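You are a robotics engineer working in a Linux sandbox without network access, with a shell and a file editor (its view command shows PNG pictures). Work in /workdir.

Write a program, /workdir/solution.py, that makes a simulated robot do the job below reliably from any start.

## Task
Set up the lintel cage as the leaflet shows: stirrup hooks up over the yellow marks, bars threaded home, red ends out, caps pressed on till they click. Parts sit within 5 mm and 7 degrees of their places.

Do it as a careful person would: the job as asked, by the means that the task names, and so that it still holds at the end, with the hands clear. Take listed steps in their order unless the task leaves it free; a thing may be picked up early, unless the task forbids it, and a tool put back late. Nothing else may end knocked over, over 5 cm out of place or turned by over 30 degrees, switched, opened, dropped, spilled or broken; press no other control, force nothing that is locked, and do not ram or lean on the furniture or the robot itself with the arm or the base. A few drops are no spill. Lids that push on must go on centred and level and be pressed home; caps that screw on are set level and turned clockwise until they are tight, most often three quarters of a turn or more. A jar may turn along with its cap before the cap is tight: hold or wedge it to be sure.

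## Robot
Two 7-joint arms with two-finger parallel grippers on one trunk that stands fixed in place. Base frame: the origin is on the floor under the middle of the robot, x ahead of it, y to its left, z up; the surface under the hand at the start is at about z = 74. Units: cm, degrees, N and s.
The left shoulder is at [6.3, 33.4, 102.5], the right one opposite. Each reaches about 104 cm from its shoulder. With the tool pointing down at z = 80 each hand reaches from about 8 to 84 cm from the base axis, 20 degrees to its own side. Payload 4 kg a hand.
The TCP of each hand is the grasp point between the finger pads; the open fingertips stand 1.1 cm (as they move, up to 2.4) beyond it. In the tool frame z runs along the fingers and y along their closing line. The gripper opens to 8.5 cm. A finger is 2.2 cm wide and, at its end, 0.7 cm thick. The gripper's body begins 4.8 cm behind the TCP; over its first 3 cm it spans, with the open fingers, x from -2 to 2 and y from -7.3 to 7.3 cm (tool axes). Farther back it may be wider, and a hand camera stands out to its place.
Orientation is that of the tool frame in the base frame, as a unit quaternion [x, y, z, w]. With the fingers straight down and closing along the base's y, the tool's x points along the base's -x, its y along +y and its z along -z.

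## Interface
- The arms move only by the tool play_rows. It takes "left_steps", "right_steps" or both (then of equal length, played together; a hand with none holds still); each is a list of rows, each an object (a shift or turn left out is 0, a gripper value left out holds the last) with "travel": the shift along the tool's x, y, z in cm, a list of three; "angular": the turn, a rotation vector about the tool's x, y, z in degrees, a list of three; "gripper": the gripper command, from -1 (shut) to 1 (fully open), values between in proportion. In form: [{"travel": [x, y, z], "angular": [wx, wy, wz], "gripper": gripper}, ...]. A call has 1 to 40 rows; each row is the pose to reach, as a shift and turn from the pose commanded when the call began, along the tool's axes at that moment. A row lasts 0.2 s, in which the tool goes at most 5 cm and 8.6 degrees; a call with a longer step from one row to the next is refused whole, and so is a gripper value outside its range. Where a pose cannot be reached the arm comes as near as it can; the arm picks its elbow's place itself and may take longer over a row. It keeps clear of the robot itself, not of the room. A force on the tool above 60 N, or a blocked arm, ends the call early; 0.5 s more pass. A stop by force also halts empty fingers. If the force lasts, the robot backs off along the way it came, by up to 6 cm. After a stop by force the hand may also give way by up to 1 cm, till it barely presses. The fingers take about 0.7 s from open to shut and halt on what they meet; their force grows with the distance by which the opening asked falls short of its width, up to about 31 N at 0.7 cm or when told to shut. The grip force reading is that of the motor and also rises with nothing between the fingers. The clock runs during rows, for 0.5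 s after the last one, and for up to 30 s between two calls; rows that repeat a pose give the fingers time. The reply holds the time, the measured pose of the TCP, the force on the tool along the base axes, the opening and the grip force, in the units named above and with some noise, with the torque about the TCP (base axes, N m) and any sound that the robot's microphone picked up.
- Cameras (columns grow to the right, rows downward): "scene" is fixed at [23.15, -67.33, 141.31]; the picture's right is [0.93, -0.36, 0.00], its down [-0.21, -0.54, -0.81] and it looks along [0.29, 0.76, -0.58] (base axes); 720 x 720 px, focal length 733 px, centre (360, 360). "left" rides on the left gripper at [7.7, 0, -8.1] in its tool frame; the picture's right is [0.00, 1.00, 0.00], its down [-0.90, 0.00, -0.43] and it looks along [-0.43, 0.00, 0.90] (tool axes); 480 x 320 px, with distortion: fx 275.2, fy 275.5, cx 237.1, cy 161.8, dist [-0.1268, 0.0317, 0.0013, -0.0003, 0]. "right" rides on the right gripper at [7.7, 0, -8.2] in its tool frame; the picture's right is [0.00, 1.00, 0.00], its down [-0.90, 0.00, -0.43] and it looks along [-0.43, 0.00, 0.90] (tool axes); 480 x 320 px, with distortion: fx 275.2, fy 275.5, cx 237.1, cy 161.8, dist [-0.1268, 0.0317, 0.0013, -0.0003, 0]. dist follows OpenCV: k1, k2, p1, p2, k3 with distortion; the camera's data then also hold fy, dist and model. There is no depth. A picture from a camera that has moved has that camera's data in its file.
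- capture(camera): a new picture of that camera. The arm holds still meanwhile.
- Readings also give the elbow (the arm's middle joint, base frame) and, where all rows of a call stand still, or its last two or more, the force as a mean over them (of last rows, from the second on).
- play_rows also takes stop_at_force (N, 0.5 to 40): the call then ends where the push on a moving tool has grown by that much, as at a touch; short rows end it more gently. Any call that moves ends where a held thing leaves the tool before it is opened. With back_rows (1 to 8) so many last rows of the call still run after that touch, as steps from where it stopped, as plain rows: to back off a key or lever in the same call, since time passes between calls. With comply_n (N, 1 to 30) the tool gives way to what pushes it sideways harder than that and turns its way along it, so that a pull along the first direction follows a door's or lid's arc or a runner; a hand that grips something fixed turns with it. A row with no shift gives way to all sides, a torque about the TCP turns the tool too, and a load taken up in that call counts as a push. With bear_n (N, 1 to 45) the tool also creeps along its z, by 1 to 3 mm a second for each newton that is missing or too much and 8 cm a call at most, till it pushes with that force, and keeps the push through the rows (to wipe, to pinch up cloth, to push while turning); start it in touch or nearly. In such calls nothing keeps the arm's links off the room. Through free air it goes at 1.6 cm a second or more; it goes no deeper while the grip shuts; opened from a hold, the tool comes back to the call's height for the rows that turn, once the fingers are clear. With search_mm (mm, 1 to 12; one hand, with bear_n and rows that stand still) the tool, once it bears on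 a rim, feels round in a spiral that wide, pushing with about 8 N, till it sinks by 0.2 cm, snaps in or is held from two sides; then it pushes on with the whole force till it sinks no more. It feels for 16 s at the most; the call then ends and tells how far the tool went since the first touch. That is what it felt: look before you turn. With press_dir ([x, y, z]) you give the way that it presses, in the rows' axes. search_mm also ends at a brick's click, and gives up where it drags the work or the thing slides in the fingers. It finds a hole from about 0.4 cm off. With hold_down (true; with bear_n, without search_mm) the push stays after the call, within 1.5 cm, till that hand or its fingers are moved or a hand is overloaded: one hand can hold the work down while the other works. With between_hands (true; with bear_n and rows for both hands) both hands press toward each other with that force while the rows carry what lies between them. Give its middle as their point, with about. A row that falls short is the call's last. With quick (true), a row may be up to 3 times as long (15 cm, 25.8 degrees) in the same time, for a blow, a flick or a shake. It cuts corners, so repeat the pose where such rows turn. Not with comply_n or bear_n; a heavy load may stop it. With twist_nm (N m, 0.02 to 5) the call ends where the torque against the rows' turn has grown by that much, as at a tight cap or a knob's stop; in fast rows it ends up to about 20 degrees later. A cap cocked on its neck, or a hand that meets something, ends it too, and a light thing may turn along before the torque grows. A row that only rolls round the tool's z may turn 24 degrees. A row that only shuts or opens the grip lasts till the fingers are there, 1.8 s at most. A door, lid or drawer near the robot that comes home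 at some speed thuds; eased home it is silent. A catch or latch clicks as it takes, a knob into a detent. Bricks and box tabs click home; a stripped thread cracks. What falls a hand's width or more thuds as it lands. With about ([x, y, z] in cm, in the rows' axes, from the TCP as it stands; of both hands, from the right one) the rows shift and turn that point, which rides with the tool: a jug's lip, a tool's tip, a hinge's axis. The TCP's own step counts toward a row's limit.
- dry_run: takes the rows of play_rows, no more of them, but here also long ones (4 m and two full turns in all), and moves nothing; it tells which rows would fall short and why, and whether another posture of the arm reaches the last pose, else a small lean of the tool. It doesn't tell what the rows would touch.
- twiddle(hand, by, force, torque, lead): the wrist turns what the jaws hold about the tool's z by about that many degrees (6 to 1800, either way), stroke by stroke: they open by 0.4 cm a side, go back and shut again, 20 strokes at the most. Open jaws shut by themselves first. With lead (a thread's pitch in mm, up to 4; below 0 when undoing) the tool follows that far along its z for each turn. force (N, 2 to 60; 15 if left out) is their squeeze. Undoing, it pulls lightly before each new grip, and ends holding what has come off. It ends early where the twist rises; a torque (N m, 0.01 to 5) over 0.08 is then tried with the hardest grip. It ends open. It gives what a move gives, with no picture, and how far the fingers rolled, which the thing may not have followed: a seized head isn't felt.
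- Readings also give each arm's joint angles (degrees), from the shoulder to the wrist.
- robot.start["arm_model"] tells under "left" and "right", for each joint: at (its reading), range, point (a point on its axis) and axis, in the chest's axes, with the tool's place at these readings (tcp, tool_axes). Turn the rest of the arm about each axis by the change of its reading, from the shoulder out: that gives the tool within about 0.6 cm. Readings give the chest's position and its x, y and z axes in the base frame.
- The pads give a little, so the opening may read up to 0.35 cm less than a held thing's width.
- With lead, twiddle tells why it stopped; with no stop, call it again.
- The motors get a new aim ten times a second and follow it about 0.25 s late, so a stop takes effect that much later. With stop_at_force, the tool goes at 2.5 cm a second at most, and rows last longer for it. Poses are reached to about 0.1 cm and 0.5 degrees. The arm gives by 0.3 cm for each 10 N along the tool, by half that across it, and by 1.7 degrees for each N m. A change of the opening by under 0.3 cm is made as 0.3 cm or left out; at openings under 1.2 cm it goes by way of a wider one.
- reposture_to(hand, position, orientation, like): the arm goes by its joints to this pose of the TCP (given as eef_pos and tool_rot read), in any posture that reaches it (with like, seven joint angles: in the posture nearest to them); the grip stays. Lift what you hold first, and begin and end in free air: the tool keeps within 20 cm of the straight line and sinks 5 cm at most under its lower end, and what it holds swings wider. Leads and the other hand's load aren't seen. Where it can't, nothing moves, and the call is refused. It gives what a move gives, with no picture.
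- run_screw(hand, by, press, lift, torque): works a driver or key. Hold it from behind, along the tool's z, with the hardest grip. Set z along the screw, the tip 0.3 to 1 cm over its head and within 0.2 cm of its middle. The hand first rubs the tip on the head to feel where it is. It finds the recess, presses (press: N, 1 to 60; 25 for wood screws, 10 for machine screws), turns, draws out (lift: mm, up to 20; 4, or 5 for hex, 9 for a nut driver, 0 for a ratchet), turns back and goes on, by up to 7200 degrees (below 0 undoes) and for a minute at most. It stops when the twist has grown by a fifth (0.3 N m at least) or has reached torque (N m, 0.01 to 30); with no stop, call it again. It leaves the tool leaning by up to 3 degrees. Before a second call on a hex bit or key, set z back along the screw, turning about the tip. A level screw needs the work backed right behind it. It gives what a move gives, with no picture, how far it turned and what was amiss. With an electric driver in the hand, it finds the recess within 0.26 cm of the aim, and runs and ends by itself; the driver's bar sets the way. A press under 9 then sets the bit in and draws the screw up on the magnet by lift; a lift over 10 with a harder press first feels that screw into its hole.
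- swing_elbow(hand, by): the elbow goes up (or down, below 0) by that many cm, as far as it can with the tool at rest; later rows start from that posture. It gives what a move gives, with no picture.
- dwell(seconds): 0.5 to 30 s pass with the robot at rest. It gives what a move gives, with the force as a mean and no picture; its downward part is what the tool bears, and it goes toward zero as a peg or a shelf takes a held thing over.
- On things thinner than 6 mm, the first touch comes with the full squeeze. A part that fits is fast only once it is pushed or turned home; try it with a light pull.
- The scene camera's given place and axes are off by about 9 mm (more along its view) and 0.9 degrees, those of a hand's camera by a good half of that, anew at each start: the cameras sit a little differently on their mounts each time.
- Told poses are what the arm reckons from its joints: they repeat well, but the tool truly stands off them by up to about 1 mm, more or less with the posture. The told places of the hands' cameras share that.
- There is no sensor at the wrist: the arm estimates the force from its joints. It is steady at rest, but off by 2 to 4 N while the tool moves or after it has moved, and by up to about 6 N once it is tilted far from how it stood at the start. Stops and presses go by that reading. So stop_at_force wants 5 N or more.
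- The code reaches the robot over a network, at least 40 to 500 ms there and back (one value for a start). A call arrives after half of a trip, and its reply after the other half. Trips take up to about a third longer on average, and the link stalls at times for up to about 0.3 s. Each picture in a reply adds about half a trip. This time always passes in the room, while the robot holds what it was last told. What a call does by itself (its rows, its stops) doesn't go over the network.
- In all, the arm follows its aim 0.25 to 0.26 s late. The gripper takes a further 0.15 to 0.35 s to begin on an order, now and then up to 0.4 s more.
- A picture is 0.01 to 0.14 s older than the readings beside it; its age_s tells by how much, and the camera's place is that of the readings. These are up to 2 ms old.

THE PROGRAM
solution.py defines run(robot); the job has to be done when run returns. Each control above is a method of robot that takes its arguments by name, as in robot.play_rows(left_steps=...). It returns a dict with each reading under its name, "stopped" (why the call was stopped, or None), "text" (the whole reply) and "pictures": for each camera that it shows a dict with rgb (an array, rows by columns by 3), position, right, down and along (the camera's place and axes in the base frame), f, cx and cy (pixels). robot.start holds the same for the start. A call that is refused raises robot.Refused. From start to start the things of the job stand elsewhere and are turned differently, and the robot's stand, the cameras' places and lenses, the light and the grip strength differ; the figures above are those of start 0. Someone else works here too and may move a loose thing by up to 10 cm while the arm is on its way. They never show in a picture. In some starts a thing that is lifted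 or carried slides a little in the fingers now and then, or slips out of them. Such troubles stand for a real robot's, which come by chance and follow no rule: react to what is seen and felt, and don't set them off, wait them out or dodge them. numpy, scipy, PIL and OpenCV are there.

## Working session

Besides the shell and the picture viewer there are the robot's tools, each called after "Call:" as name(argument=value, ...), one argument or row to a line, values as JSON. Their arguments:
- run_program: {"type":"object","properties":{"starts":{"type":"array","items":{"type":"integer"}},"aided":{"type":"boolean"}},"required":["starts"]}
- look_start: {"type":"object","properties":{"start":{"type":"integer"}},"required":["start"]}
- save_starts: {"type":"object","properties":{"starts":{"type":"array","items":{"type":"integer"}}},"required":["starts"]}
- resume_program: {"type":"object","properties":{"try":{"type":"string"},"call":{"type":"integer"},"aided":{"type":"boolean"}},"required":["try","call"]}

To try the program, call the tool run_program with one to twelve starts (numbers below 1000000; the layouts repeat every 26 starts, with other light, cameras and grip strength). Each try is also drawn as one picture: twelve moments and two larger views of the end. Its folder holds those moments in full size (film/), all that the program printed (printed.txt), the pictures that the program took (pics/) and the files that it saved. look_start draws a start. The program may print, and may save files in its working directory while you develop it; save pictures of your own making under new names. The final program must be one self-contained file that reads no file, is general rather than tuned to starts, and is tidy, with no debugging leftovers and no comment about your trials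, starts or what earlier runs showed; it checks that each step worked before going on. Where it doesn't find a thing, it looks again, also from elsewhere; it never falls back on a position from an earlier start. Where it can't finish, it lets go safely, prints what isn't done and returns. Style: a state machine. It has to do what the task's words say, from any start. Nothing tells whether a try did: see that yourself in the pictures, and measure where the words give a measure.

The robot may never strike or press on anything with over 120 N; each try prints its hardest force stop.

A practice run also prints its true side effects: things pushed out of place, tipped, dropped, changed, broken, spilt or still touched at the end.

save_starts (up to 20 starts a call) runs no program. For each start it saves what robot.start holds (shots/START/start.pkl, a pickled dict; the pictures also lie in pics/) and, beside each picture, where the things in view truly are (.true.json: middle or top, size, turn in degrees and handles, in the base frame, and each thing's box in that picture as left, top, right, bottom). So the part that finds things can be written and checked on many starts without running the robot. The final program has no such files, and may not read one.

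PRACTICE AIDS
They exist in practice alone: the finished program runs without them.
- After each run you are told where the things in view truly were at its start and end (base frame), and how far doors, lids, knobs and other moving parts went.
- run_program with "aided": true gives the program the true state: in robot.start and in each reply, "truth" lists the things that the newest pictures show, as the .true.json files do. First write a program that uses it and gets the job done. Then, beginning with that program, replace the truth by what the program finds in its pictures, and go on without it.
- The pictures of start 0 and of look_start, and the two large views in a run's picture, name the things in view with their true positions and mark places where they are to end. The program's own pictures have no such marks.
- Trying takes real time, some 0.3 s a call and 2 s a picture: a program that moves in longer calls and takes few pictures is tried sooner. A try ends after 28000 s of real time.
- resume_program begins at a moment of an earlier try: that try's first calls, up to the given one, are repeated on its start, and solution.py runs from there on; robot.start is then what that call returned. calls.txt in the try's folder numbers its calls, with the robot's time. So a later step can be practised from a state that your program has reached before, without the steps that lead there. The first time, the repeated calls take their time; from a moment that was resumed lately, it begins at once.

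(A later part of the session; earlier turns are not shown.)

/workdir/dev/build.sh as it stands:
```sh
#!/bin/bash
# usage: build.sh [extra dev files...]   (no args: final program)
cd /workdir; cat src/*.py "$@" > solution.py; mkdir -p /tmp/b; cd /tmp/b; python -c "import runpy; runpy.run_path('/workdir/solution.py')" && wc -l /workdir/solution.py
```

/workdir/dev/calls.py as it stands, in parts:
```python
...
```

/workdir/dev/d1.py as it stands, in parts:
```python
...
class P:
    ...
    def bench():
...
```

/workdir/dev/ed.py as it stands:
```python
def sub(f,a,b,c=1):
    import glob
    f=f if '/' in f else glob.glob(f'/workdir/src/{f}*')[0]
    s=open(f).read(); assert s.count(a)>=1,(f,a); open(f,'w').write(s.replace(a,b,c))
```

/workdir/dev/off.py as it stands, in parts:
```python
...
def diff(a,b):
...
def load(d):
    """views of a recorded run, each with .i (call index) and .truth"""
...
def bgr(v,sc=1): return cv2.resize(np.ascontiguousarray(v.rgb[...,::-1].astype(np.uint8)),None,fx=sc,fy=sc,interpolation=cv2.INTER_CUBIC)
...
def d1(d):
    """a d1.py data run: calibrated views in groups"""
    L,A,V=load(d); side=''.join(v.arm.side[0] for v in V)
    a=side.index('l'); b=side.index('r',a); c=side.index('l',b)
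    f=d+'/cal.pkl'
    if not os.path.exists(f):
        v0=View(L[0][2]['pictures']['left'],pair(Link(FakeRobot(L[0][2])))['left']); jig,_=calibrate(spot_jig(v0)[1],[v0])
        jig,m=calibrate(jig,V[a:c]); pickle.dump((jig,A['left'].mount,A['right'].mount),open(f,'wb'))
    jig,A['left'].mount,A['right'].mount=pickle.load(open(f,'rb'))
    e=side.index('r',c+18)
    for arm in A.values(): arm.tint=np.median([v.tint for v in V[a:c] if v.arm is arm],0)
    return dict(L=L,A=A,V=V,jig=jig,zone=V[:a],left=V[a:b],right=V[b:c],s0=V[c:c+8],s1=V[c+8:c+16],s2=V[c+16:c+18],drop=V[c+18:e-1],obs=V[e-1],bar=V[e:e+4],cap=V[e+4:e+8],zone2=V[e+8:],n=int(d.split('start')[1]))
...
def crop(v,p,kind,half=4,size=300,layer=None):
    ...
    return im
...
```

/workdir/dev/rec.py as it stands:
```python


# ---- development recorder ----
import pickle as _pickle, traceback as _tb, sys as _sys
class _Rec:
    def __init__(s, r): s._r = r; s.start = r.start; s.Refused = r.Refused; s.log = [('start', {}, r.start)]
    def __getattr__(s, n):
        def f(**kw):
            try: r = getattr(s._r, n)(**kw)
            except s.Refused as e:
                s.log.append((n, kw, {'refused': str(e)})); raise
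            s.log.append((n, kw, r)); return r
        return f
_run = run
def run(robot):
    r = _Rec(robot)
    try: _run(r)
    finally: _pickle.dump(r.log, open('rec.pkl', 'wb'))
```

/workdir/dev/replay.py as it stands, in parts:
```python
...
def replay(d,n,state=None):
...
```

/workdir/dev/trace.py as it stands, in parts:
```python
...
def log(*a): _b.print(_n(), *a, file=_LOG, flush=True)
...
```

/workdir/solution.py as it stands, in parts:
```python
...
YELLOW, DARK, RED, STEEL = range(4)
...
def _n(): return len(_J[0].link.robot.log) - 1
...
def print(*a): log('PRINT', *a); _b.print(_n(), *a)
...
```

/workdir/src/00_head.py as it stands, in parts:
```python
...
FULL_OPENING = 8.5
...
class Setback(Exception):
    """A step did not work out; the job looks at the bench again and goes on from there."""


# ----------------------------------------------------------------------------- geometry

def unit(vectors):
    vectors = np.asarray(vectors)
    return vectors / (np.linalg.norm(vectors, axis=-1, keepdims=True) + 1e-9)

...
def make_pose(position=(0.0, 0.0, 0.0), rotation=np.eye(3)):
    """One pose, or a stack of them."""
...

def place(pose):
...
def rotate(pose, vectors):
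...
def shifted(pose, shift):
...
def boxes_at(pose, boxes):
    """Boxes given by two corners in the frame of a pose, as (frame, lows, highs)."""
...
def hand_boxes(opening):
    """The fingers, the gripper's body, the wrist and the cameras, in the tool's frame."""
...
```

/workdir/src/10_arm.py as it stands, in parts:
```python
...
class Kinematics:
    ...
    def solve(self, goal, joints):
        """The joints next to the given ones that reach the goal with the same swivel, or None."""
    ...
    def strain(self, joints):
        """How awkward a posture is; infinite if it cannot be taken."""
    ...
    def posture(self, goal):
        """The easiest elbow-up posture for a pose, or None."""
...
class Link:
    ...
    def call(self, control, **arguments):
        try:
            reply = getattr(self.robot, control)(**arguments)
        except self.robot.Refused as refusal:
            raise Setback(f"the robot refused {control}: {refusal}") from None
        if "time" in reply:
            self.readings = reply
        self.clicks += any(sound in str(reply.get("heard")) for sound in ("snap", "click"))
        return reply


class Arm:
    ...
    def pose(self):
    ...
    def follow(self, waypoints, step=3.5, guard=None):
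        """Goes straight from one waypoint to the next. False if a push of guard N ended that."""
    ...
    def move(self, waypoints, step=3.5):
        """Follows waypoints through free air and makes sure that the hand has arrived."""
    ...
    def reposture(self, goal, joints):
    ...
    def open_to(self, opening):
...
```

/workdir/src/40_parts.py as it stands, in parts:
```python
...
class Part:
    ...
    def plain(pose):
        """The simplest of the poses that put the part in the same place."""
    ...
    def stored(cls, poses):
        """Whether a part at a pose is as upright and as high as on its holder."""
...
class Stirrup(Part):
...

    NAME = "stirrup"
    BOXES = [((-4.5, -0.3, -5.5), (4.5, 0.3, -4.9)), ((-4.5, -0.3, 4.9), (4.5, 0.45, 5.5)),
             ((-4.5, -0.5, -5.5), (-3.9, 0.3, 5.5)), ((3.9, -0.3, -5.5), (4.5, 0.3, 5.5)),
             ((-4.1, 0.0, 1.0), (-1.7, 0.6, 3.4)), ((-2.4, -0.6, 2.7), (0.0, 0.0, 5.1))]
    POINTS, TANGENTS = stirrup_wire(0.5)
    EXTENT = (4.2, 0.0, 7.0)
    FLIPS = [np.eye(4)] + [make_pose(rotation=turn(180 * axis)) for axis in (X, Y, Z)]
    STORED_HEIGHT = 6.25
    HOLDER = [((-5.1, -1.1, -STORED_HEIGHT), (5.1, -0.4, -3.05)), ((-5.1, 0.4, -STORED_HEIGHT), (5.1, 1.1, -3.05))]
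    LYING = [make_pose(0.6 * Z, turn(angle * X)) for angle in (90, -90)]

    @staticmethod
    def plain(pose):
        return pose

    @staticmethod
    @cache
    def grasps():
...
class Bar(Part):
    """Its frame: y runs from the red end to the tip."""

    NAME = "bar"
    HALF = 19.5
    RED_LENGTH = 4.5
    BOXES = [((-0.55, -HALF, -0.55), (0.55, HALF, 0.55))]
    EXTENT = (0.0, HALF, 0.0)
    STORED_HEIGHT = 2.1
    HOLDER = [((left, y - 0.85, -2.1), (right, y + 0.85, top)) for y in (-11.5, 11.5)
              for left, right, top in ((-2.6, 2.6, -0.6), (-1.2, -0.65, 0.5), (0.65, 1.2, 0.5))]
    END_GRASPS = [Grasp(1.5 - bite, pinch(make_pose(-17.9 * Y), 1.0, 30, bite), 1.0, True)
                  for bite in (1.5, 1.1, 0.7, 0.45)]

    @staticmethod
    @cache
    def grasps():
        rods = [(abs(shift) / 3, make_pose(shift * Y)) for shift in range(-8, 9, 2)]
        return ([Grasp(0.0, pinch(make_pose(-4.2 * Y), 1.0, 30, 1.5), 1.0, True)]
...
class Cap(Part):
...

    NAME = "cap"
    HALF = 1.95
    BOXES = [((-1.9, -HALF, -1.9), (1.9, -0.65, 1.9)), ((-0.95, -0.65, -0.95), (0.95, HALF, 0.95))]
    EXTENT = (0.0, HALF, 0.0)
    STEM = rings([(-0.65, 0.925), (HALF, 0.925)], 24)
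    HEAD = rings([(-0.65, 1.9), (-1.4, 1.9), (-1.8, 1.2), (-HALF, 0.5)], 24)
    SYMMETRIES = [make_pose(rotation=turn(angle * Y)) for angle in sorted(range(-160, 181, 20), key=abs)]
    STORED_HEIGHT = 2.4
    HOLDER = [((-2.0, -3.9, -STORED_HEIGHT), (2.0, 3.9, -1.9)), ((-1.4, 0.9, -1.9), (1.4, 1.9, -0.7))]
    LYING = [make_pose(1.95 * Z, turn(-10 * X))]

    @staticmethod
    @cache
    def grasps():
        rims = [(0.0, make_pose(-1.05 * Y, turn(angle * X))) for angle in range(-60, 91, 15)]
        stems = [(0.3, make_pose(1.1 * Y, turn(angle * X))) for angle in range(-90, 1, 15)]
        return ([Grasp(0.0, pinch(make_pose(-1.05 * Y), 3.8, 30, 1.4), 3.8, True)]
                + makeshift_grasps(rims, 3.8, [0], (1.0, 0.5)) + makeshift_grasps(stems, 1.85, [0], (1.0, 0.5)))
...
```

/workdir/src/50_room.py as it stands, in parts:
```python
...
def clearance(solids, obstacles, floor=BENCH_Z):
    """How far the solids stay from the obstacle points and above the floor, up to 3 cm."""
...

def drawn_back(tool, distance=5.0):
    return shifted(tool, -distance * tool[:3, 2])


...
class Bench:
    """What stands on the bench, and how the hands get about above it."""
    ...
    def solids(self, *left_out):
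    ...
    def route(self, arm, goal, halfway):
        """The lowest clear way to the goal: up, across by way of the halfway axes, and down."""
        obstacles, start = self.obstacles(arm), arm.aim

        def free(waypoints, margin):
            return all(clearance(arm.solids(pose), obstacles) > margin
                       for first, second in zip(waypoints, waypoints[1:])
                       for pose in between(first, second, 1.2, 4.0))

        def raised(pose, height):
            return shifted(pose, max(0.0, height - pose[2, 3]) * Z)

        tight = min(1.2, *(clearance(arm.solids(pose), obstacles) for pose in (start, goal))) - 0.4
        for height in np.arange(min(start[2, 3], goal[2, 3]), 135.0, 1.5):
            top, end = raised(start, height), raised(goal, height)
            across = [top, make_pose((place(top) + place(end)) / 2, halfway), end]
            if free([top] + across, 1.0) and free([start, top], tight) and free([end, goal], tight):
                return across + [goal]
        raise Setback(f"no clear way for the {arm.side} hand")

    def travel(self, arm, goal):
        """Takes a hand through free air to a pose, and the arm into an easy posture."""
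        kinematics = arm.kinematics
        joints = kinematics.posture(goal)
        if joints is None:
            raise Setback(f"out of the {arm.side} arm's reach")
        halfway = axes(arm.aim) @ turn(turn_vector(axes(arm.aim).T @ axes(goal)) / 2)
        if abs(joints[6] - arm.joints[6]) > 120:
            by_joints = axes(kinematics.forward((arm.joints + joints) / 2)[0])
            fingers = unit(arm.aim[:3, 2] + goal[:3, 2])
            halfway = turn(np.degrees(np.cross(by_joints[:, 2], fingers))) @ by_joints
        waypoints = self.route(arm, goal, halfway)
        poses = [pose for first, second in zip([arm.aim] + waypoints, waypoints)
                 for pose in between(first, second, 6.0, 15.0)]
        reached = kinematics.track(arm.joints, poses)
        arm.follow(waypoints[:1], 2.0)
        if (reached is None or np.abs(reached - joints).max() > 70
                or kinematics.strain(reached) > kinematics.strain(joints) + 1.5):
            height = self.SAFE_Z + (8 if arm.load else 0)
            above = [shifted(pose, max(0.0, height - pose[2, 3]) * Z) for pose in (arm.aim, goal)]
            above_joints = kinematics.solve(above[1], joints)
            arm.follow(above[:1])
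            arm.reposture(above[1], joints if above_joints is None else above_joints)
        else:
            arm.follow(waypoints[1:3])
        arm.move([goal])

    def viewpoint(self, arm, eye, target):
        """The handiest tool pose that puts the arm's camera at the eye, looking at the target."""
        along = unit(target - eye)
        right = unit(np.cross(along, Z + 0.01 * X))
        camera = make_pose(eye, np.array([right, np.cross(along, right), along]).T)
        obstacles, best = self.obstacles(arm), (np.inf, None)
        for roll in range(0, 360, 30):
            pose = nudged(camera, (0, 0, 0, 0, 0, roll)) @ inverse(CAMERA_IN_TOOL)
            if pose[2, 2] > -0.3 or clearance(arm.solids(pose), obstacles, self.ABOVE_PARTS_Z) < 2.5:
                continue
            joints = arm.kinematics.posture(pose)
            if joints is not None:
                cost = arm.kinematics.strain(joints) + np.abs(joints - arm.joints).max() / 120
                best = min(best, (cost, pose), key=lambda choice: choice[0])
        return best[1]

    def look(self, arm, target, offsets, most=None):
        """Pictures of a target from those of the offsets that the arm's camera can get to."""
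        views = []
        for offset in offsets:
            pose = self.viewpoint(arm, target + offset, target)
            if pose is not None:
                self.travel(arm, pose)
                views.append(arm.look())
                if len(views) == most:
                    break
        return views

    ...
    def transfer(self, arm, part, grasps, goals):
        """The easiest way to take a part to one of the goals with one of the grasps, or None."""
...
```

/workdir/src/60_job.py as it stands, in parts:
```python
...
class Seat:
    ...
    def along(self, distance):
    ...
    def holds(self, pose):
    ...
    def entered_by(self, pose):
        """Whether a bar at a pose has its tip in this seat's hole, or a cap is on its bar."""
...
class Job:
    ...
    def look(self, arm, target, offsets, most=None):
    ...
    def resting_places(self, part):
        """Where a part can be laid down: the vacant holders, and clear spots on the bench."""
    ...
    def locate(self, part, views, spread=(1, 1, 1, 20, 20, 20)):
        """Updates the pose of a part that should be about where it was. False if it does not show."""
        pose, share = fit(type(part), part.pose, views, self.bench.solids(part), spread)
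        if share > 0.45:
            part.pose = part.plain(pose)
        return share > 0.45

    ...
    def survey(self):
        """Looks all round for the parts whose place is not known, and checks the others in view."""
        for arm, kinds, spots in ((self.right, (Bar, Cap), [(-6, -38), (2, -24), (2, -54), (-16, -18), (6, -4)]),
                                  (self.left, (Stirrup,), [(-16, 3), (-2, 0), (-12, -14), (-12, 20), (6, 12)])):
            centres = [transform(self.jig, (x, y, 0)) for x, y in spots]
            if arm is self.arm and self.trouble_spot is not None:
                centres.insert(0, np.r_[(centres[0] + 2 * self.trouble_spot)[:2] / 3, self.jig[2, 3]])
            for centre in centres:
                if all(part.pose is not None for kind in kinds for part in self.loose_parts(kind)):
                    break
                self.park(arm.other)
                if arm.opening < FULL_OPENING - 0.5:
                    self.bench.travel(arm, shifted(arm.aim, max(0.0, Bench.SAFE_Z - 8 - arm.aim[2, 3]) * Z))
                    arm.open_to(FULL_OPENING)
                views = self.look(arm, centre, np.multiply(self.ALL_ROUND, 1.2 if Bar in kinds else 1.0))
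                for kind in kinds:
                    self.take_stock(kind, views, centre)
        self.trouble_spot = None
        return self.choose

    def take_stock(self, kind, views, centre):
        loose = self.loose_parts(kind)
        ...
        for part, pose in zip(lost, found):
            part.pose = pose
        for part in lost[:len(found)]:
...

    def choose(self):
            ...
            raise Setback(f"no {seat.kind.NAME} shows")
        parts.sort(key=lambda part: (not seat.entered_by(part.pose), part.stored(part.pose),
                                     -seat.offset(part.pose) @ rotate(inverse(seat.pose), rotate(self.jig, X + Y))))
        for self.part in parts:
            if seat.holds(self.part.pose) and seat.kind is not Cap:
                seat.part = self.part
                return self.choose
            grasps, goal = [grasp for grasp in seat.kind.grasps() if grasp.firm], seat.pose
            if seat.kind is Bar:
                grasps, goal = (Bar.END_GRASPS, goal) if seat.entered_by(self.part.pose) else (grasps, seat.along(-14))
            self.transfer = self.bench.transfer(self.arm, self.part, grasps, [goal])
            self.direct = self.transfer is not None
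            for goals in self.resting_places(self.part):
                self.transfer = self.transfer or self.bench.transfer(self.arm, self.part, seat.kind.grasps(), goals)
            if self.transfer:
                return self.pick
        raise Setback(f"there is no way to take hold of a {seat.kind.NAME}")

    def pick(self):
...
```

View /workdir/v/m.png

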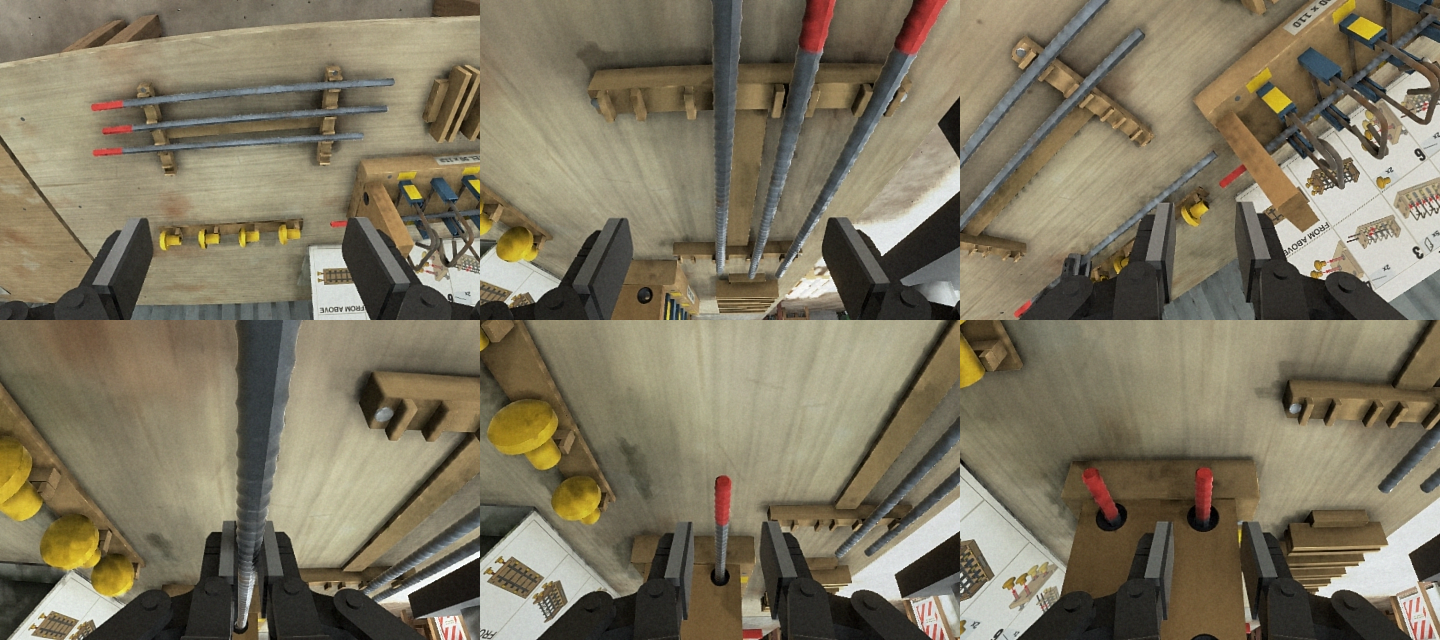

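```bash
cd /workdir && python - <<'E'
exec(open('dev/ed.py').read())
sub('00','''there."""


# ---''','''there."""


class NoWay(Setback):
    """A hand cannot get to a pose."""


# ---''')
sub('10','raise Setback(f"the robot refused','raise NoWay(f"the robot refused')
sub('50','''        for height in np.arange(min(start[2, 3], goal[2, 3]), 135.0, 1.5):
            top, end = raised(start, height), raised(goal, height)
            across = [top, make_pose((place(top) + place(end)) / 2, halfway), end]
            if free([top] + across, 1.0) and free([start, top], tight) and free([end, goal], tight):
                return across + [goal]
        raise Setback(f"no clear''','''        detours = [0 * X] + [size * side for size in (4, 12) for side in (-Y, -X, Y, X)]
        for height in np.arange(min(start[2, 3], goal[2, 3]), 135.0, 1.5):
            top, end = raised(start, height), raised(goal, height)
            if not (free([top, top], 1.0) and free([end, end], 1.0)):
                continue
            if not (free([start, top], tight) and free([end, goal], tight)):
                break
            for detour in detours:
                across = [top, make_pose((place(top) + place(end)) / 2 + detour, halfway), end]
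                if free(across, 1.0):
                    return across + [goal]
        raise NoWay(f"no clear''')
sub('50','raise Setback(f"out of the','raise NoWay(f"out of the')
sub('50','''        if (reached is None or np.abs(reached - joints).max() > 70
                or kinematics.strain(reached) > kinematics.strain(joints) + 1.5):
            height = self.SAFE_Z + (8 if arm.load else 0)
            above = [shifted(pose, max(0.0, height - pose[2, 3]) * Z) for pose in (arm.aim, goal)]
            above_joints = kinematics.solve(above[1], joints)
            arm.follow(above[:1])
            arm.reposture(above[1], joints if above_joints is None else above_joints)
        else:
            arm.follow(waypoints[1:3])
        arm.move([goal])
''','''        if (reached is None or np.abs(reached - joints).max() > 70
                or kinematics.strain(reached) > kinematics.strain(joints) + 1.5):
            try:
                return self.swing_over(arm, goal, joints)
            except NoWay:
                if reached is None:
                    raise
        arm.follow(waypoints[:3])
        return arm.move([goal])

    def swing_over(self, arm, goal, joints):
        """Goes to a pose by way of a change of posture high above the bench."""
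        height = self.SAFE_Z + (8 if arm.load else 0)
        above = arm.kinematics.solve(raised(goal, height), joints)
        arm.follow([raised(arm.aim, height)])
        arm.reposture(raised(goal, height), joints if above is None else above)
        arm.move([goal])
''')
sub('50','''        def raised(pose, height):
            return shifted(pose, max(0.0, height - pose[2, 3]) * Z)

''','')
sub('50','''def drawn_back(''','''def raised(pose, height):
    return shifted(pose, max(0.0, height - pose[2, 3]) * Z)


def drawn_back(''')
sub('50','''            pose = self.viewpoint(arm, target + offset, target)
            if pose is not None:
                self.travel(arm, pose)
                views.append(arm.look())
                if len(views) == most:
                    break
''','''            with suppress(NoWay):
                self.travel(arm, self.viewpoint(arm, target + offset, target))
                if arm.opening < FULL_OPENING - 0.5:
                    arm.open_to(FULL_OPENING)
                views.append(arm.look())
            if len(views) == most:
                break
''')
sub('50','''            if pose[2, 2] > -0.3 or clearance(arm.solids(pose), obstacles, self.ABOVE_PARTS_Z) < 2.5:
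                continue
            joints = arm.kinematics.posture(pose)
            if joints is not None:
                cost = arm.kinematics.strain(joints) + np.abs(joints - arm.joints).max() / 120
                best = min(best, (cost, pose), key=lambda choice: choice[0])
        return best[1]
''','''            hand = [boxes_at(pose, hand_boxes(FULL_OPENING))]
            if pose[2, 2] > -0.3 or clearance(hand, obstacles, self.ABOVE_PARTS_Z) < 2.5:
                continue
            joints = arm.kinematics.posture(pose)
            if joints is not None:
                cost = arm.kinematics.strain(joints) + np.abs(joints - arm.joints).max() / 120 + 2 * pose[2, 2]
                best = min(best, (cost, pose), key=lambda choice: choice[0])
        if best[1] is None:
            raise NoWay(f"the {arm.side} camera cannot get there")
        return best[1]
''')
sub('60','''                if arm.opening < FULL_OPENING - 0.5:
                    self.bench.travel(arm, shifted(arm.aim, max(0.0, Bench.SAFE_Z - 8 - arm.aim[2, 3]) * Z))
                    arm.open_to(FULL_OPENING)
''','')
sub('60','part.pose = part.plain(pose)','part.pose = pose')
s=open('src/60_job.py').read(); a=s.index('        parts.sort(key=lambda part'); b=s.index('        raise Setback(f"there is no way to take')
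s=s[:a]+'''        parts.sort(key=lambda part: (not seat.entered_by(part.pose), part.stored(part.pose),
                                     -place(part.pose) @ rotate(self.jig, part.TAKEN_FROM)))
        for any_part, self.part in itertools.product((False, True), parts):
            if seat.holds(self.part.pose) and seat.kind is not Cap:
                seat.part = self.part
                return self.choose
            grasps, goal = [grasp for grasp in seat.kind.grasps() if grasp.firm], seat.pose
            if seat.kind is Bar:
                grasps, goal = (Bar.END_GRASPS, goal) if seat.entered_by(self.part.pose) else (grasps, seat.along(-14))
            self.transfer = self.bench.transfer(self.arm, self.part, grasps, [goal])
            self.direct = self.transfer is not None
            if any_part or not self.part.stored(self.part.pose):
                for goals in self.resting_places(self.part):
                    self.transfer = self.transfer or self.bench.transfer(self.arm, self.part, seat.kind.grasps(), goals)
            if self.transfer:
                return self.pick
'''+s[b:]; open('src/60_job.py','w').write(s)
sub('40','    STORED_HEIGHT = 6.25\n','    STORED_HEIGHT = 6.25\n    TAKEN_FROM = Y\n')
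sub('40','    STORED_HEIGHT = 2.1\n','    STORED_HEIGHT = 2.1\n    TAKEN_FROM = X\n')
sub('40','    STORED_HEIGHT = 2.4\n','    STORED_HEIGHT = 2.4\n    TAKEN_FROM = -Y\n')
E
dev/build.sh dev/trace.py dev/rec.py
```

```text
1757 /workdir/solution.py
```

Call:
run_program(
  starts=[3,5,17,24],
  aided=true,
)

```text
start 3: the program ran to its end; ended at 702 s after 394 calls; force stops 0; side effects: none; picture: runs/015_start3/film.png
truly, at the start (base frame, cm): lintel stirrup middle [40.0, 30.7, 80.3], turned -90.0 degrees; lintel stirrup middle [40.0, 25.7, 80.3], turned -90.0 degrees; lintel stirrup middle [40.0, 20.7, 80.3], turned -90.0 degrees; lintel stirrup middle [40.0, 15.7, 80.3], turned -90.0 degrees; lintel stirrup middle [39.9, 10.7, 80.3], turned -90.0 degrees; red-ended bar middle [35.9, -18.1, 76.1], turned 180.0 degrees; red-ended bar middle [39.8, -18.1, 76.1], turned 0.0 degrees; red-ended bar middle [43.8, -18.2, 76.1], turned 0.0 degrees; red-ended bar middle [47.9, -18.2, 76.1], turned 180.0 degrees; mushroom cap middle [65.9, -11.2, 76.4], turned 176.0 degrees; mushroom cap middle [65.9, -19.0, 76.4], turned 176.0 degrees; mushroom cap middle [65.8, -26.8, 76.4], turned 176.0 degrees; mushroom cap middle [65.8, -34.6, 76.4], turned 176.0 degrees
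truly, at the end (base frame, cm): lintel stirrup middle [57.5, 28.7, 83.0], turned -90.0 degrees; lintel stirrup middle [57.5, 23.2, 83.0], turned 91.0 degrees; lintel stirrup middle [57.5, 17.9, 83.0], turned -90.0 degrees; lintel stirrup middle [57.4, 12.4, 83.0], turned 90.0 degrees; lintel stirrup middle [57.5, 6.7, 83.0], turned -90.0 degrees; red-ended bar middle [54.3, 15.1, 87.0], turned 180.0 degrees; red-ended bar middle [60.6, 15.1, 87.0], turned 0.0 degrees; red-ended bar middle [54.4, 15.1, 78.8], turned 0.0 degrees; red-ended bar middle [60.6, 15.1, 78.8], turned 180.0 degrees; mushroom cap middle [54.3, -3.8, 87.0], turned 180.0 degrees; mushroom cap middle [60.5, -3.8, 87.0], turned 180.0 degrees; mushroom cap middle [54.3, -3.8, 78.8], turned 0.0 degrees; mushroom cap middle [60.5, -3.8, 78.8], turned 180.0 degrees
226 press_cap: the cap does not slide onto the bar
258 press_cap: the cap does not slide onto the bar
371 press_cap: the cap does not slide onto the bar
394 The cage is set up.

start 5: the program ran to its end; ended at 773 s after 416 calls; force stops 0; side effects: none; picture: runs/015_start5/film.png
truly, at the start (base frame, cm): lintel stirrup middle [49.0, 33.2, 80.3], turned -94.0 degrees; lintel stirrup middle [48.6, 28.2, 80.3], turned -94.0 degrees; lintel stirrup middle [48.2, 23.2, 80.3], turned -94.0 degrees; lintel stirrup middle [47.9, 18.2, 80.3], turned -94.0 degrees; lintel stirrup middle [47.5, 13.2, 80.3], turned -94.0 degrees; red-ended bar middle [41.5, -15.3, 76.1], turned 176.0 degrees; red-ended bar middle [45.3, -15.6, 76.1], turned -4.0 degrees; red-ended bar middle [49.3, -15.9, 76.1], turned -4.0 degrees; red-ended bar middle [53.4, -16.2, 76.1], turned 176.0 degrees; mushroom cap middle [71.8,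 -10.5, 76.4], turned 172.0 degrees; mushroom cap middle [71.2, -18.3, 76.4], turned 172.0 degrees; mushroom cap middle [70.7, -26.0, 76.4], turned 172.0 degrees; mushroom cap middle [70.1, -33.8, 76.4], turned 172.0 degrees
truly, at the end (base frame, cm): lintel stirrup middle [65.9, 24.5, 83.0], turned 86.0 degrees; lintel stirrup middle [65.6, 19.1, 83.0], turned -94.0 degrees; lintel stirrup middle [65.0, 13.4, 83.0], turned 86.0 degrees; lintel stirrup middle [64.8, 8.2, 83.0], turned -94.0 degrees; red-ended bar middle [62.1, 16.6, 87.0], turned 176.0 degrees; red-ended bar middle [68.4, 16.1, 87.0], turned -4.0 degrees; red-ended bar middle [62.2, 16.6, 78.8], turned -4.0 degrees; red-ended bar middle [68.4, 16.1, 78.8], turned 176.0 degrees; mushroom cap middle [60.7, -2.3, 87.0], turned -1.0 degrees; mushroom cap middle [67.0, -2.7, 87.0], turned 176.0 degrees; mushroom cap middle [60.8, -2.3, 78.8], turned -4.0 degrees; mushroom cap middle [67.0, -2.7, 78.8], turned 176.0 degrees
225 press_cap: stopped in row 11 (right hand): the held thing left the tool
416 The cage is set up.

start 17: the program ran to its end; ended at 627 s after 365 calls; force stops 0; side effects: none; picture: runs/015_start17/film.png
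truly, at the start (base frame, cm): lintel stirrup middle [40.6, 38.4, 80.3], turned -83.0 degrees; lintel stirrup middle [41.1, 33.4, 80.3], turned -83.0 degrees; lintel stirrup middle [41.7, 28.5, 80.3], turned -83.0 degrees; lintel stirrup middle [42.3, 23.5, 80.3], turned -83.0 degrees; lintel stirrup middle [42.9, 18.5, 80.3], turned -83.0 degrees; red-ended bar middle [42.4, -10.6, 76.1], turned -173.0 degrees; red-ended bar middle [46.2, -10.2, 76.1], turned 7.0 degrees; red-ended bar middle [50.2, -9.7, 76.1], turned 7.0 degrees; red-ended bar middle [54.3, -9.2, 76.1], turned -173.0 degrees; mushroom cap middle [71.3, -0.1, 76.4], turned -177.0 degrees; mushroom cap middle [72.2, -7.9, 76.4], turned -177.0 degrees; mushroom cap middle [73.1, -15.6, 76.4], turned -177.0 degrees; mushroom cap middle [74.0, -23.4, 76.4], turned -177.0 degrees
truly, at the end (base frame, cm): lintel stirrup middle [58.9, 33.0, 83.0], turned 97.0 degrees; lintel stirrup middle [59.5, 27.5, 83.0], turned -83.0 degrees; lintel stirrup middle [60.1, 22.2, 83.0], turned 96.0 degrees; lintel stirrup middle [60.8, 16.7, 83.0], turned -83.0 degrees; red-ended bar middle [42.4, -10.6, 76.1], turned -173.0 degrees; red-ended bar middle [62.6, 22.0, 86.2], turned -3.0 degrees; red-ended bar middle [56.7, 24.6, 78.8], turned 7.0 degrees; red-ended bar middle [62.9, 25.3, 78.8], turned -173.0 degrees; mushroom cap middle [71.3, -0.1, 76.4], turned -177.0 degrees; mushroom cap middle [65.1, 6.6, 78.8], turned 7.0 degrees; mushroom cap middle [73.1, -15.6, 76.4], turned -177.0 degrees; mushroom cap middle [58.9, 5.8, 78.8], turned -173.0 degrees
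261 press_cap: the cap does not slide onto the bar
266 press_cap: the cap does not slide onto the bar
330 thread_bar: the bar has run against something
334 thread_bar: the bar has run against something
338 thread_bar: the bar has run against something
342 thread_bar: the bar has run against something
346 thread_bar: the bar has run against something
350 thread_bar: the bar has run against something
354 thread_bar: the bar has run against something
357 thread_bar: the bar has run against something
365 Not done: upper far bar, upper near bar, upper far cap, upper near cap

start 24: the program ran to its end; ended at 640 s after 375 calls; force stops 0; side effects: none; picture: runs/015_start24/film.png
truly, at the start (base frame, cm): lintel stirrup middle [48.9, 31.9, 80.3], turned -90.0 degrees; lintel stirrup middle [48.9, 26.9, 80.3], turned -90.0 degrees; lintel stirrup middle [48.9, 21.9, 80.3], turned -90.0 degrees; lintel stirrup middle [48.9, 16.9, 80.3], turned -90.0 degrees; lintel stirrup middle [48.9, 11.9, 80.3], turned -90.0 degrees; red-ended bar middle [45.1, -17.0, 76.1], turned -180.0 degrees; red-ended bar middle [48.9, -16.9, 76.1], turned 0.0 degrees; red-ended bar middle [52.9, -16.9, 76.1], turned 0.0 degrees; red-ended bar middle [57.1, -16.9, 76.1], turned -180.0 degrees; mushroom cap middle [75.0, -9.8, 76.4], turned 176.0 degrees; mushroom cap middle [75.0, -17.6, 76.4], turned 176.0 degrees; mushroom cap middle [75.1, -25.4, 76.4], turned 176.0 degrees; mushroom cap middle [75.1, -33.2, 76.4], turned 176.0 degrees
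truly, at the end (base frame, cm): lintel stirrup middle [66.4, 30.1, 83.0], turned -89.0 degrees; lintel stirrup middle [66.5, 24.5, 83.0], turned 90.0 degrees; lintel stirrup middle [66.5, 19.1, 83.0], turned -89.0 degrees; lintel stirrup middle [66.4, 13.6, 83.0], turned 91.0 degrees; lintel stirrup middle [66.6, 8.2, 83.0], turned -90.0 degrees; red-ended bar middle [63.3, 16.4, 87.0], turned -180.0 degrees; red-ended bar middle [69.6, 16.4, 87.0], turned 0.0 degrees; red-ended bar middle [63.3, 16.4, 78.8], turned 0.0 degrees; red-ended bar middle [69.6, 16.4, 78.8], turned -180.0 degrees; mushroom cap middle [63.3, -2.5, 87.0], turned 1.0 degrees; mushroom cap middle [69.6, -2.5, 87.0], turned 0.0 degrees; mushroom cap middle [63.4, -2.5, 78.8], turned -180.0 degrees; mushroom cap middle [69.6, -2.5, 78.8], turned 180.0 degrees
156 thread_bar: stopped in row 3 (right hand): the held thing left the tool
375 The cage is set up.
```

```bash
cd /workdir && awk '$1>250 && $1<345' runs/015_start17/log.txt | grep -v -e '== ' -e transfer | cut -c1-170; echo; awk '$1>215' runs/015_start3/log.txt | grep -v -e '== [vr]' -e transfer | cut -c1-170; python dev/calls.py runs/015_start17 318 335
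```

```text
255   load [0.54, 0.7, 0.63, 0.71, 0.65, 0.72, 0.63, 0.7, 0.59] change [ 0.09 -0.09 -0.05  8.41  0.03 -0.13] err [-0.04  0.19 -0.05] 90
258   load [0.69, 0.66, 0.68, 0.7, 0.69, 0.68, 0.68, 0.68, 0.66] change [ 0.02 -0.14  0.11  0.54 -0.01 -0.05] err [0.   0.08 0.08] 81
260   ! stopped in row 9 (right hand): the force on the tool changed None F [ 0.5 -2.   0.8]
261 PRINT press_cap: the cap does not slide onto the bar
263   load [0.71, 0.67, 0.68, 0.64, 0.63, 0.66, 0.68, 0.59, 0.64] change [-0.    0.09 -0.11  0.09 -0.   -0.04] err [ 0.08  0.13 -0.1 ] 81
265   ! stopped in row 9 (right hand): the force on the tool changed None F [0.3 0.8 1.1]
266 PRINT press_cap: the cap does not slide onto the bar
268   load [0.71, 0.7, 0.69, 0.67, 0.64, 0.65, 0.69, 0.71, 0.68] change [ 0.03  0.04 -0.03  0.37 -0.02 -0.04] err [ 0.01  0.19 -0.04] 82
274   !  snap F [ -2.1 -24.7   4.5]
275   let go [  3.11 -21.4    1.21  -0.63   0.3    0.4 ] F [ 1.19 -3.57 -0.8 ] err [ 0.07  0.21 -0.21] 90
279   locate cap [0.82] [  3.05 -21.52   1.33   1.25  -0.05   1.37] moved [-0.06 -0.12  0.12  1.88 -0.05  0.97] err [0.01 0.09 0.01] 90
283   locate cap [0.72] [  8.41 -52.12  -1.04  -4.77  -6.04   2.68] moved [ 0.28 -0.01 -0.08  0.4  -0.01 -0.04] err [0.09 0.33 0.04] 90
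292   load [0.66, 0.66, 0.64, 0.64, 0.63, 0.65, 0.63, 0.46, 0.61] change [ 0.04 -0.35  0.01  3.59  0.   -0.05] err [-0.01 -0.05  0.04] 95
295   load [0.64, 0.62, 0.74, 0.63, 0.7, 0.62, 0.72, 0.54, 0.73] change [ 0.    0.04 -0.05  2.13  0.02 -0.04] err [-0.01 -0.05 -0.  ] 91
300   !  snap F [ -4.9 -23.2   7.3]
301   let go [ -3.15 -21.62   1.31  -0.13  -0.1    0.2 ] F [ 0.28 -4.37  2.4 ] err [ 0.06  0.05 -0.01] 90
305   locate cap [0.76] [ -3.18 -21.55   1.27   1.44  -0.08   0.91] moved [-0.03  0.06 -0.04  1.57 -0.08  0.71] err [ 0.03  0.11 -0.05] 90
307   locate bar [0.99] [-17.6  -35.73  -1.53  -0.49   0.03   0.18] moved [ 0.18 -0.02 -0.06 -0.71 -0.    0.29] err [ 0.12  0.31 -0.14] 90
315   load [0.62, 0.62, 0.65, 0.42, 0.39, 0.34, 0.23, 0.18, 0.26] change [ 0.12  0.21 -0.08 -0.18 -0.05  0.17] err [ 0.12  0.49 -0.14] 90
319   let go [  3.03 -15.65   9.54   0.17  -0.     0.25] F [ 1.2  -0.95 -1.7 ] err [ 0.05  0.52 -0.09] 90
323   locate bar [0.83] [  3.15 -15.59   9.49   0.84  -0.     0.1 ] moved [ 0.11  0.06 -0.05  0.67 -0.   -0.16] err [ 0.06  0.59 -0.04] 90
329   ! stopped in row 6 (right hand): the force on the tool changed None F [ 0.1 -2.3 -1.8]
330 PRINT thread_bar: the bar has run against something
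333   ! stopped in row 5 (right hand): the force on the tool changed None F [ 0.3 -1.7 -1.9]
334 PRINT thread_bar: the bar has run against something
337   ! stopped in row 5 (right hand): the force on the tool changed None F [-1.7  0.  -0.4]
338 PRINT thread_bar: the bar has run against something
341   ! stopped in row 6 (right hand): the force on the tool changed None F [-0.4 -0.2 -2.1]
342 PRINT thread_bar: the bar has run against something

220   load [0.82] change [-0.04 -0.02 -0.07  5.3  -0.05  0.18] err [-0.09 -0.01  0.03] 87
223   load [0.84] change [ 0.02  0.06 -0.02 -1.56 -0.03 -0.01] err [-0.06  0.    0.04] 81
225   ! stopped in row 9 (right hand): the force on the tool changed None F [-0.4 -0.7 -2.2]
226 PRINT press_cap: the cap does not slide onto the bar
226 == press_cap lower far cap t 454.5 cpu 27
228   load [0.76] change [-0.01  0.07 -0.03  2.99  0.04  0.01] err [-0.07  0.1  -0.09] 85
231   load [0.79] change [-0.   -0.01  0.02 -1.83  0.08  0.2 ] err [-0.06  0.05 -0.07] 82
233   ! stopped in row 14 (right hand): the force on the tool change None F [-1.1  0.4 -2.5]
237   !  snap F [ -7.5 -23.3   1.5]
238   let go [  3.11 -21.37   1.28  -0.28  -0.07  -0.26] F [ 1.4  -0.89 -4.  ] err [-0.11  0.12 -0.12] 90
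242   locate cap [0.91] [  3.07 -21.49   1.25   1.24  -0.05  -2.74] moved [-0.03 -0.11 -0.02  1.52 -0.05 -2.48] err [-0.04  0.01 -0.05] 90
242 == pick lower near cap t 472.3 cpu 27
244   locate cap [0.9] [  8.45 -44.5   -0.99  10.07   1.56   0.25] moved [ 0.26  0.01 -0.13  0.35 -0.    0.11] err [-0.08 -0.03  0.1 ] 90
247 == press_cap lower near cap t 482.0 cpu 27
252   load [0.87] change [-0.04  0.15 -0.12 -4.08 -0.04  0.05] err [-0.07  0.11  0.01] 80
255   load [0.75, 0.76] change [ 0.04 -0.2   0.09 -1.48 -0.01 -0.28] err [-0.08 -0.13  0.13] 84
257   ! stopped in row 10 (right hand): the force on the tool change None F [-1.4  0.1  0. ]
258 PRINT press_cap: the cap does not slide onto the bar
258 == press_cap lower near cap t 495.1 cpu 28
260   load [0.81] change [-0.04  0.09 -0.    0.88 -0.07 -0.11] err [-0.09  0.01  0.13] 87
266   !  snap F [-11.4 -29.7   5.9]
267   let go [ -3.13 -21.52   1.3   -0.32   0.16  -0.39] F [-2.39 -1.91 -1.8 ] err [-0.14  0.01 -0.  ] 90
271   locate cap [0.87] [ -3.15 -21.54   1.32   0.19   0.27  -3.67] moved [-0.02 -0.02  0.02  0.51  0.27 -3.28] err [-0.06 -0.01  0.02] 90
271 == pick upper far bar t 509.9 cpu 28
273   locate bar [0.96] [-17.67 -35.93  -1.27  -0.36  -0.27   0.09] moved [-0.07 -0.03 -0.1  -0.51  0.    0.13] err [-0.16 -0.02  0.12] 90
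276 == thread_bar upper far bar t 519.7 cpu 28
281   load [0.68, 0.67, 0.69, 0.28, 0.66, 0.19, 0.24, 0.15, 0.09] change [-0.04 -0.29 -0.1   0.11  0.02  0.06] err [-0.08 -0.28  0.02] 90
285   let go [  3.03 -16.09   9.62  -0.06   0.11   0.05] F [-1.7   0.39 -2.5 ] err [-0.05 -0.3   0.02] 90
287 == pick upper far bar t 542.8 cpu 29
289   locate bar [0.74] [  3.11 -16.     9.59   0.22   0.01  -0.37] moved [ 0.08  0.09 -0.03  0.28 -0.   -0.42] err [-0.07 -0.2   0.09] 90
292 == thread_bar upper far bar t 550.4 cpu 29
295   ! stopped in row 8 (right hand): the force on the tool changed None F [ 0.1 -1.6 -0.2]
295   let go [ 3.08 -2.75  9.5  -0.28  0.15  0.08] F [ 0.11 -1.6  -0.2 ] err [-0.03 -0.15  0.01] 90
299   locate bar [0.66] [ 3.12 -2.6   9.34 -0.44  0.    0.01] moved [ 0.03  0.15 -0.16 -0.17 -0.01 -0.08] err [-0.   -0.   -0.15] 90
299 == pick upper near bar t 562.6 cpu 29
301   locate bar [0.67] [-21.49 -35.92  -1.23  -0.12  -0.3    0.03] moved [-0.08 -0.   -0.08 -0.12  0.    0.05] err [-0.08  0.01  0.16] 90
304 == thread_bar upper near bar t 572.5 cpu 29
309   load [0.85] change [-0.06 -0.22 -0.12  0.21  0.02  0.23] err [-0.14 -0.18  0.02] 90
313   let go [ -3.17 -16.02   9.63   0.09  -0.3    0.19] F [-0.99 -1.61 -3.7 ] err [-0.05 -0.19  0.03] 90
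315 == pick upper near bar t 594.2 cpu 29
317   locate bar [0.79] [ -3.23 -15.92   9.59   0.18   0.01  -0.01] moved [-0.06  0.1  -0.04  0.09  0.   -0.2 ] err [-0.11 -0.09  0.09] 90
320 == thread_bar upper near bar t 602.0 cpu 30
323   ! stopped in row 8 (right hand): the force on the tool changed None F [ 1.2 -3.8 -0.4]
323   let go [-3.15 -2.66  9.56 -0.1   0.01 -0.04] F [ 1.22 -3.79 -0.4 ] err [ 0.04 -0.03  0.07] 90
327   locate bar [0.82] [-3.2  -2.62  9.42 -0.28  0.01  0.02] moved [-0.06  0.04 -0.14 -0.18  0.    0.05] err [-0.02  0.01 -0.07] 90
327 == pick upper far cap t 614.2 cpu 30
329   locate cap [0.87] [  8.42 -36.64  -1.05   9.9   -2.18   2.45] moved [ 0.17  0.04 -0.12  0.33 -0.    0.11] err [-0.18  0.03  0.05] 90
332 == press_cap upper far cap t 624.4 cpu 30
337   load [0.86] change [-0.04 -0.17 -0.1  -4.2  -0.02 -0.14] err [-0.07 -0.14  0.01] 80
340   load [0.9] change [-0.01  0.03  0.08  2.56 -0.01 -0.2 ] err [-0.08 -0.15  0.1 ] 84
345   !  snap F [ -7.1 -21.1   1.1]
346   let go [  3.15 -21.53   9.55  -0.33  -0.03  -0.05] F [-0.79 -2.51 -3.1 ] err [-0.07 -0.03 -0.05] 90
350   locate cap [0.87] [  3.06 -21.51   9.52   0.66  -0.04  -1.98] moved [-0.09  0.02 -0.03  0.99 -0.04 -1.93] err [-0.05 -0.01  0.02] 90
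350 == pick upper near cap t 644.8 cpu 30
352   locate cap [0.9] [  8.45 -28.87  -1.04   8.19  -3.71  -0.85] moved [ 0.17 -0.   -0.08  0.08 -0.01  0.07] err [-0.1   0.01  0.06] 90
355 == press_cap upper near cap t 654.3 cpu 30
360   load [0.87] change [-0.03 -0.01 -0.22 -8.67 -0.07 -0.01] err [-0.03  0.03 -0.08] 82
363   load [0.86] change [-0.01 -0.12  0.13  3.3  -0.   -0.12] err [-0.03 -0.05 -0.03] 91
366   load [0.81] change [ 0.02  0.03  0.    4.22 -0.01 -0.12] err [-0.09 -0.07 -0.03] 87
370   ! stopped in row 9 (right hand): the force on the tool changed None F [-0.5  1.4 -0.1]
371 PRINT press_cap: the cap does not slide onto the bar
371 == press_cap upper near cap t 671.3 cpu 31
373   load [0.89] change [-0.02  0.05 -0.14 -5.67 -0.07 -0.04] err [-0.11 -0.04 -0.19] 86
376   load [0.75, 0.73, 0.78] change [ 0.    0.03  0.06  4.24 -0.05  0.08] err [-0.02  0.03 -0.11] 92
379   load [0.88] change [-0.01  0.01 -0.01 -0.85 -0.02  0.08] err [-0.11  0.   -0.16] 87
384   !  snap F [ -7.5 -20.7   1.3]
385   let go [ -3.11 -21.49   9.54  -0.17  -0.13  -0.4 ] F [-0.49 -2.2  -1.9 ] err [-0.03  0.03 -0.16] 90
389   locate cap [0.72] [ -3.18 -21.49   9.51  -0.16  -0.02  -2.01] moved [-0.06  0.   -0.03  0.01 -0.03 -1.6 ] err [-0.09  0.04  0.01] 90
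389 == finish None t 689.5 cpu 32
394 PRINT The cage is set up.
318 556.1 play_r r 4 G [  3.05 -22.04  10.77] w 0.97 F [ 0.  1. -2.] [ 21  58   1  51 -33  67 -92]  
319 557.9 play_r r 6 G [  3.02 -20.6   10.69] w 0.97 F [ 1. -1. -2.] [ 22  58   1  50 -33  67 -94]  
320 559.4 play_r r 1  [  3.01 -20.59  10.77] w 3.17 F [ 1.  1. -0.] [ 22  58   1  49 -33  67 -94]  
321 560.6 play_r r 3  [  3.01 -23.15  15.08] w 3.17 F [ 2.  2. -0.] [ 20  55   1  48 -32  72 -94]  
322 562.1 play_r r 4  [  3.17 -36.58  15.  ] w 3.17 F [2. 2. 0.] [  8  52   0  54 -32  75 -82]  
323 capture right 
324 563.1 play_r r 1  [  3.21 -36.64  14.94] w 3.17 F [1. 1. 1.] [  8  52   0  54 -32  75 -82]  
325 565.9 play_r r 11 G [  3.19 -34.04  10.32] w 3.17 F [ 0. -0.  1.] [ 10  55   0  58 -33  69 -81]  
326 567.4 play_r r 1  [  3.2  -34.05  10.36] w 0.97 F [ 0. -0.  1.] [ 10  55   0  58 -33  69 -81]  
327 568.2 play_r r 1  [  3.18 -34.04  10.71] w 0.97 F [ 2.  0. -1.] [ 11  55   0  57 -32  70 -82]  
328 573.4 play_r r 23 G [  3.12 -22.5   10.72] w 0.97 F [ 1. -2. -2.] [ 21  57   1  51 -33  67 -92]  
329 575.1 play_r r 8 G [  3.21 -22.42  10.71] w 0.97 F [ 0. -2. -2.] [ 21  58   1  51 -33  67 -92] stopped in row 6 (right hand): the force on the to 
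330 576.4 play_r r 3  [  3.12 -23.94  10.68] w 0.97 F [ 0.  2. -2.] [ 20  57   0  53 -33  67 -90]  
331 577.2 play_r r 1  [  3.13 -23.93  10.69] w 0.97 F [-0.  1. -1.] [ 20  57   0  53 -33  67 -90]  
332 578.4 play_r r 3 G [  3.12 -22.56  10.69] w 0.97 F [ 1. -0. -2.] [ 21  58   1  51 -33  67 -92]  
333 580.1 play_r r 8 G [  3.17 -22.41  10.72] w 0.97 F [ 0. -2. -2.] [ 21  58   1  51 -33  67 -92] stopped in row 5 (right hand): the force on the to 
334 581.4 play_r r 3  [  3.15 -23.85  10.78] w 0.97 F [ 1.  1. -1.] [ 20  57   0  53 -33  67 -90]  
```

```bash
cd /workdir && cat > dev/cases.py <<'E'
# collects every fit call of tries into dev/cases/*.pkl  (tag, kind, guess, view indices, solids, args, truth)
exec(open('/workdir/dev/replay.py').read())
def collect(d):
    d=os.path.abspath(d); f=d+'/cases.pkl'
    if not os.path.exists(f):
        src=open(d+'/solution.py').read(); C=[]; import builtins; builtins._C=C
        hook='''
import inspect
_f2=fit
def fit(kind,guess,views,solids,*a,**k):
    r=_f2(kind,guess,views,solids,*a,**k); st=[]; fr=inspect.currentframe()
    while fr: st.append(fr.f_code.co_name); fr=fr.f_back
    tag=[t for t in('search','measure_load','take_stock','pick','verify') if t in st][0]
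    if tag!='search' and not(tag=='measure_load' and _C[-1]['n']==_n()): _C.append(dict(tag=tag,n=_n(),kind=kind.__name__,guess=guess,views=[v.i for v in views],solids=solids,a=a,k=k,truth=_J[0].link.readings.get('truth',[]),r=r))
    return r
'''
        os.makedirs('/tmp/c',exist_ok=True); open('/tmp/c/solution.py','w').write(src+hook); os.system(f'ln -sf {d}/rec.pkl /tmp/c/rec.pkl')
        replay('/tmp/c',9999); pickle.dump(C,open(f,'wb'))
    C=pickle.load(open(f,'rb')); L,A,V=load(d); V={v.i:v for v in V}
    jig,A['left'].mount,A['right'].mount,A['left'].tint,A['right'].tint=pickle.load(open(d+'/cal.pkl','rb'))
    for c in C:
        c['views']=[V[i] for i in c['views']]; c['kind']=globals()[c['kind']]; c['jig']=jig
        T=[t for t in c['truth']+[t for v in c['views'] for t in (v.truth or [])] if c['kind'].NAME in t['name']]
        c['t']=min(T,key=lambda t:np.linalg.norm(t['centre']-place(c['r'][0]))) if T else None
    return C
E
cat > dev/q.py <<'E'
exec(open('dev/cases.py').read())
ims=[]
for d in ['runs/015_start3','runs/015_start17']:
    C=[c for c in collect(d) if c['tag']=='measure_load' and c['kind'] is Cap]
    for c in C[::4][:3]:
        print(c['n'],c['t']['tilt'],diff(c['jig'],c['r'][0]))
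        ims+=[np.hstack([crop(v,c['r'][0],Cap,4,250,l) for v in c['views'] for l in(None,YELLOW)]+[cv2.resize(bgr(c['views'][0]),(375,250))])]
cv2.imwrite('v/m.png',np.vstack(ims))
E
time python dev/q.py
```

```text
220 87 [  3.04 -25.61   1.23   5.11  -0.29   0.17]
252 80 [ -3.13 -25.52   1.21  -4.1    0.01   0.19]
340 84 [  3.16 -25.54   9.7    2.57   0.05  -0.28]
224 70 [  0.09 -32.04   2.84 -11.49  -0.07  -0.1 ]
268 82 [  3.15 -25.56   1.28   0.03   0.33  -0.  ]
real	1m4.743s
user	1m5.210s
sys	0m2.564s
```

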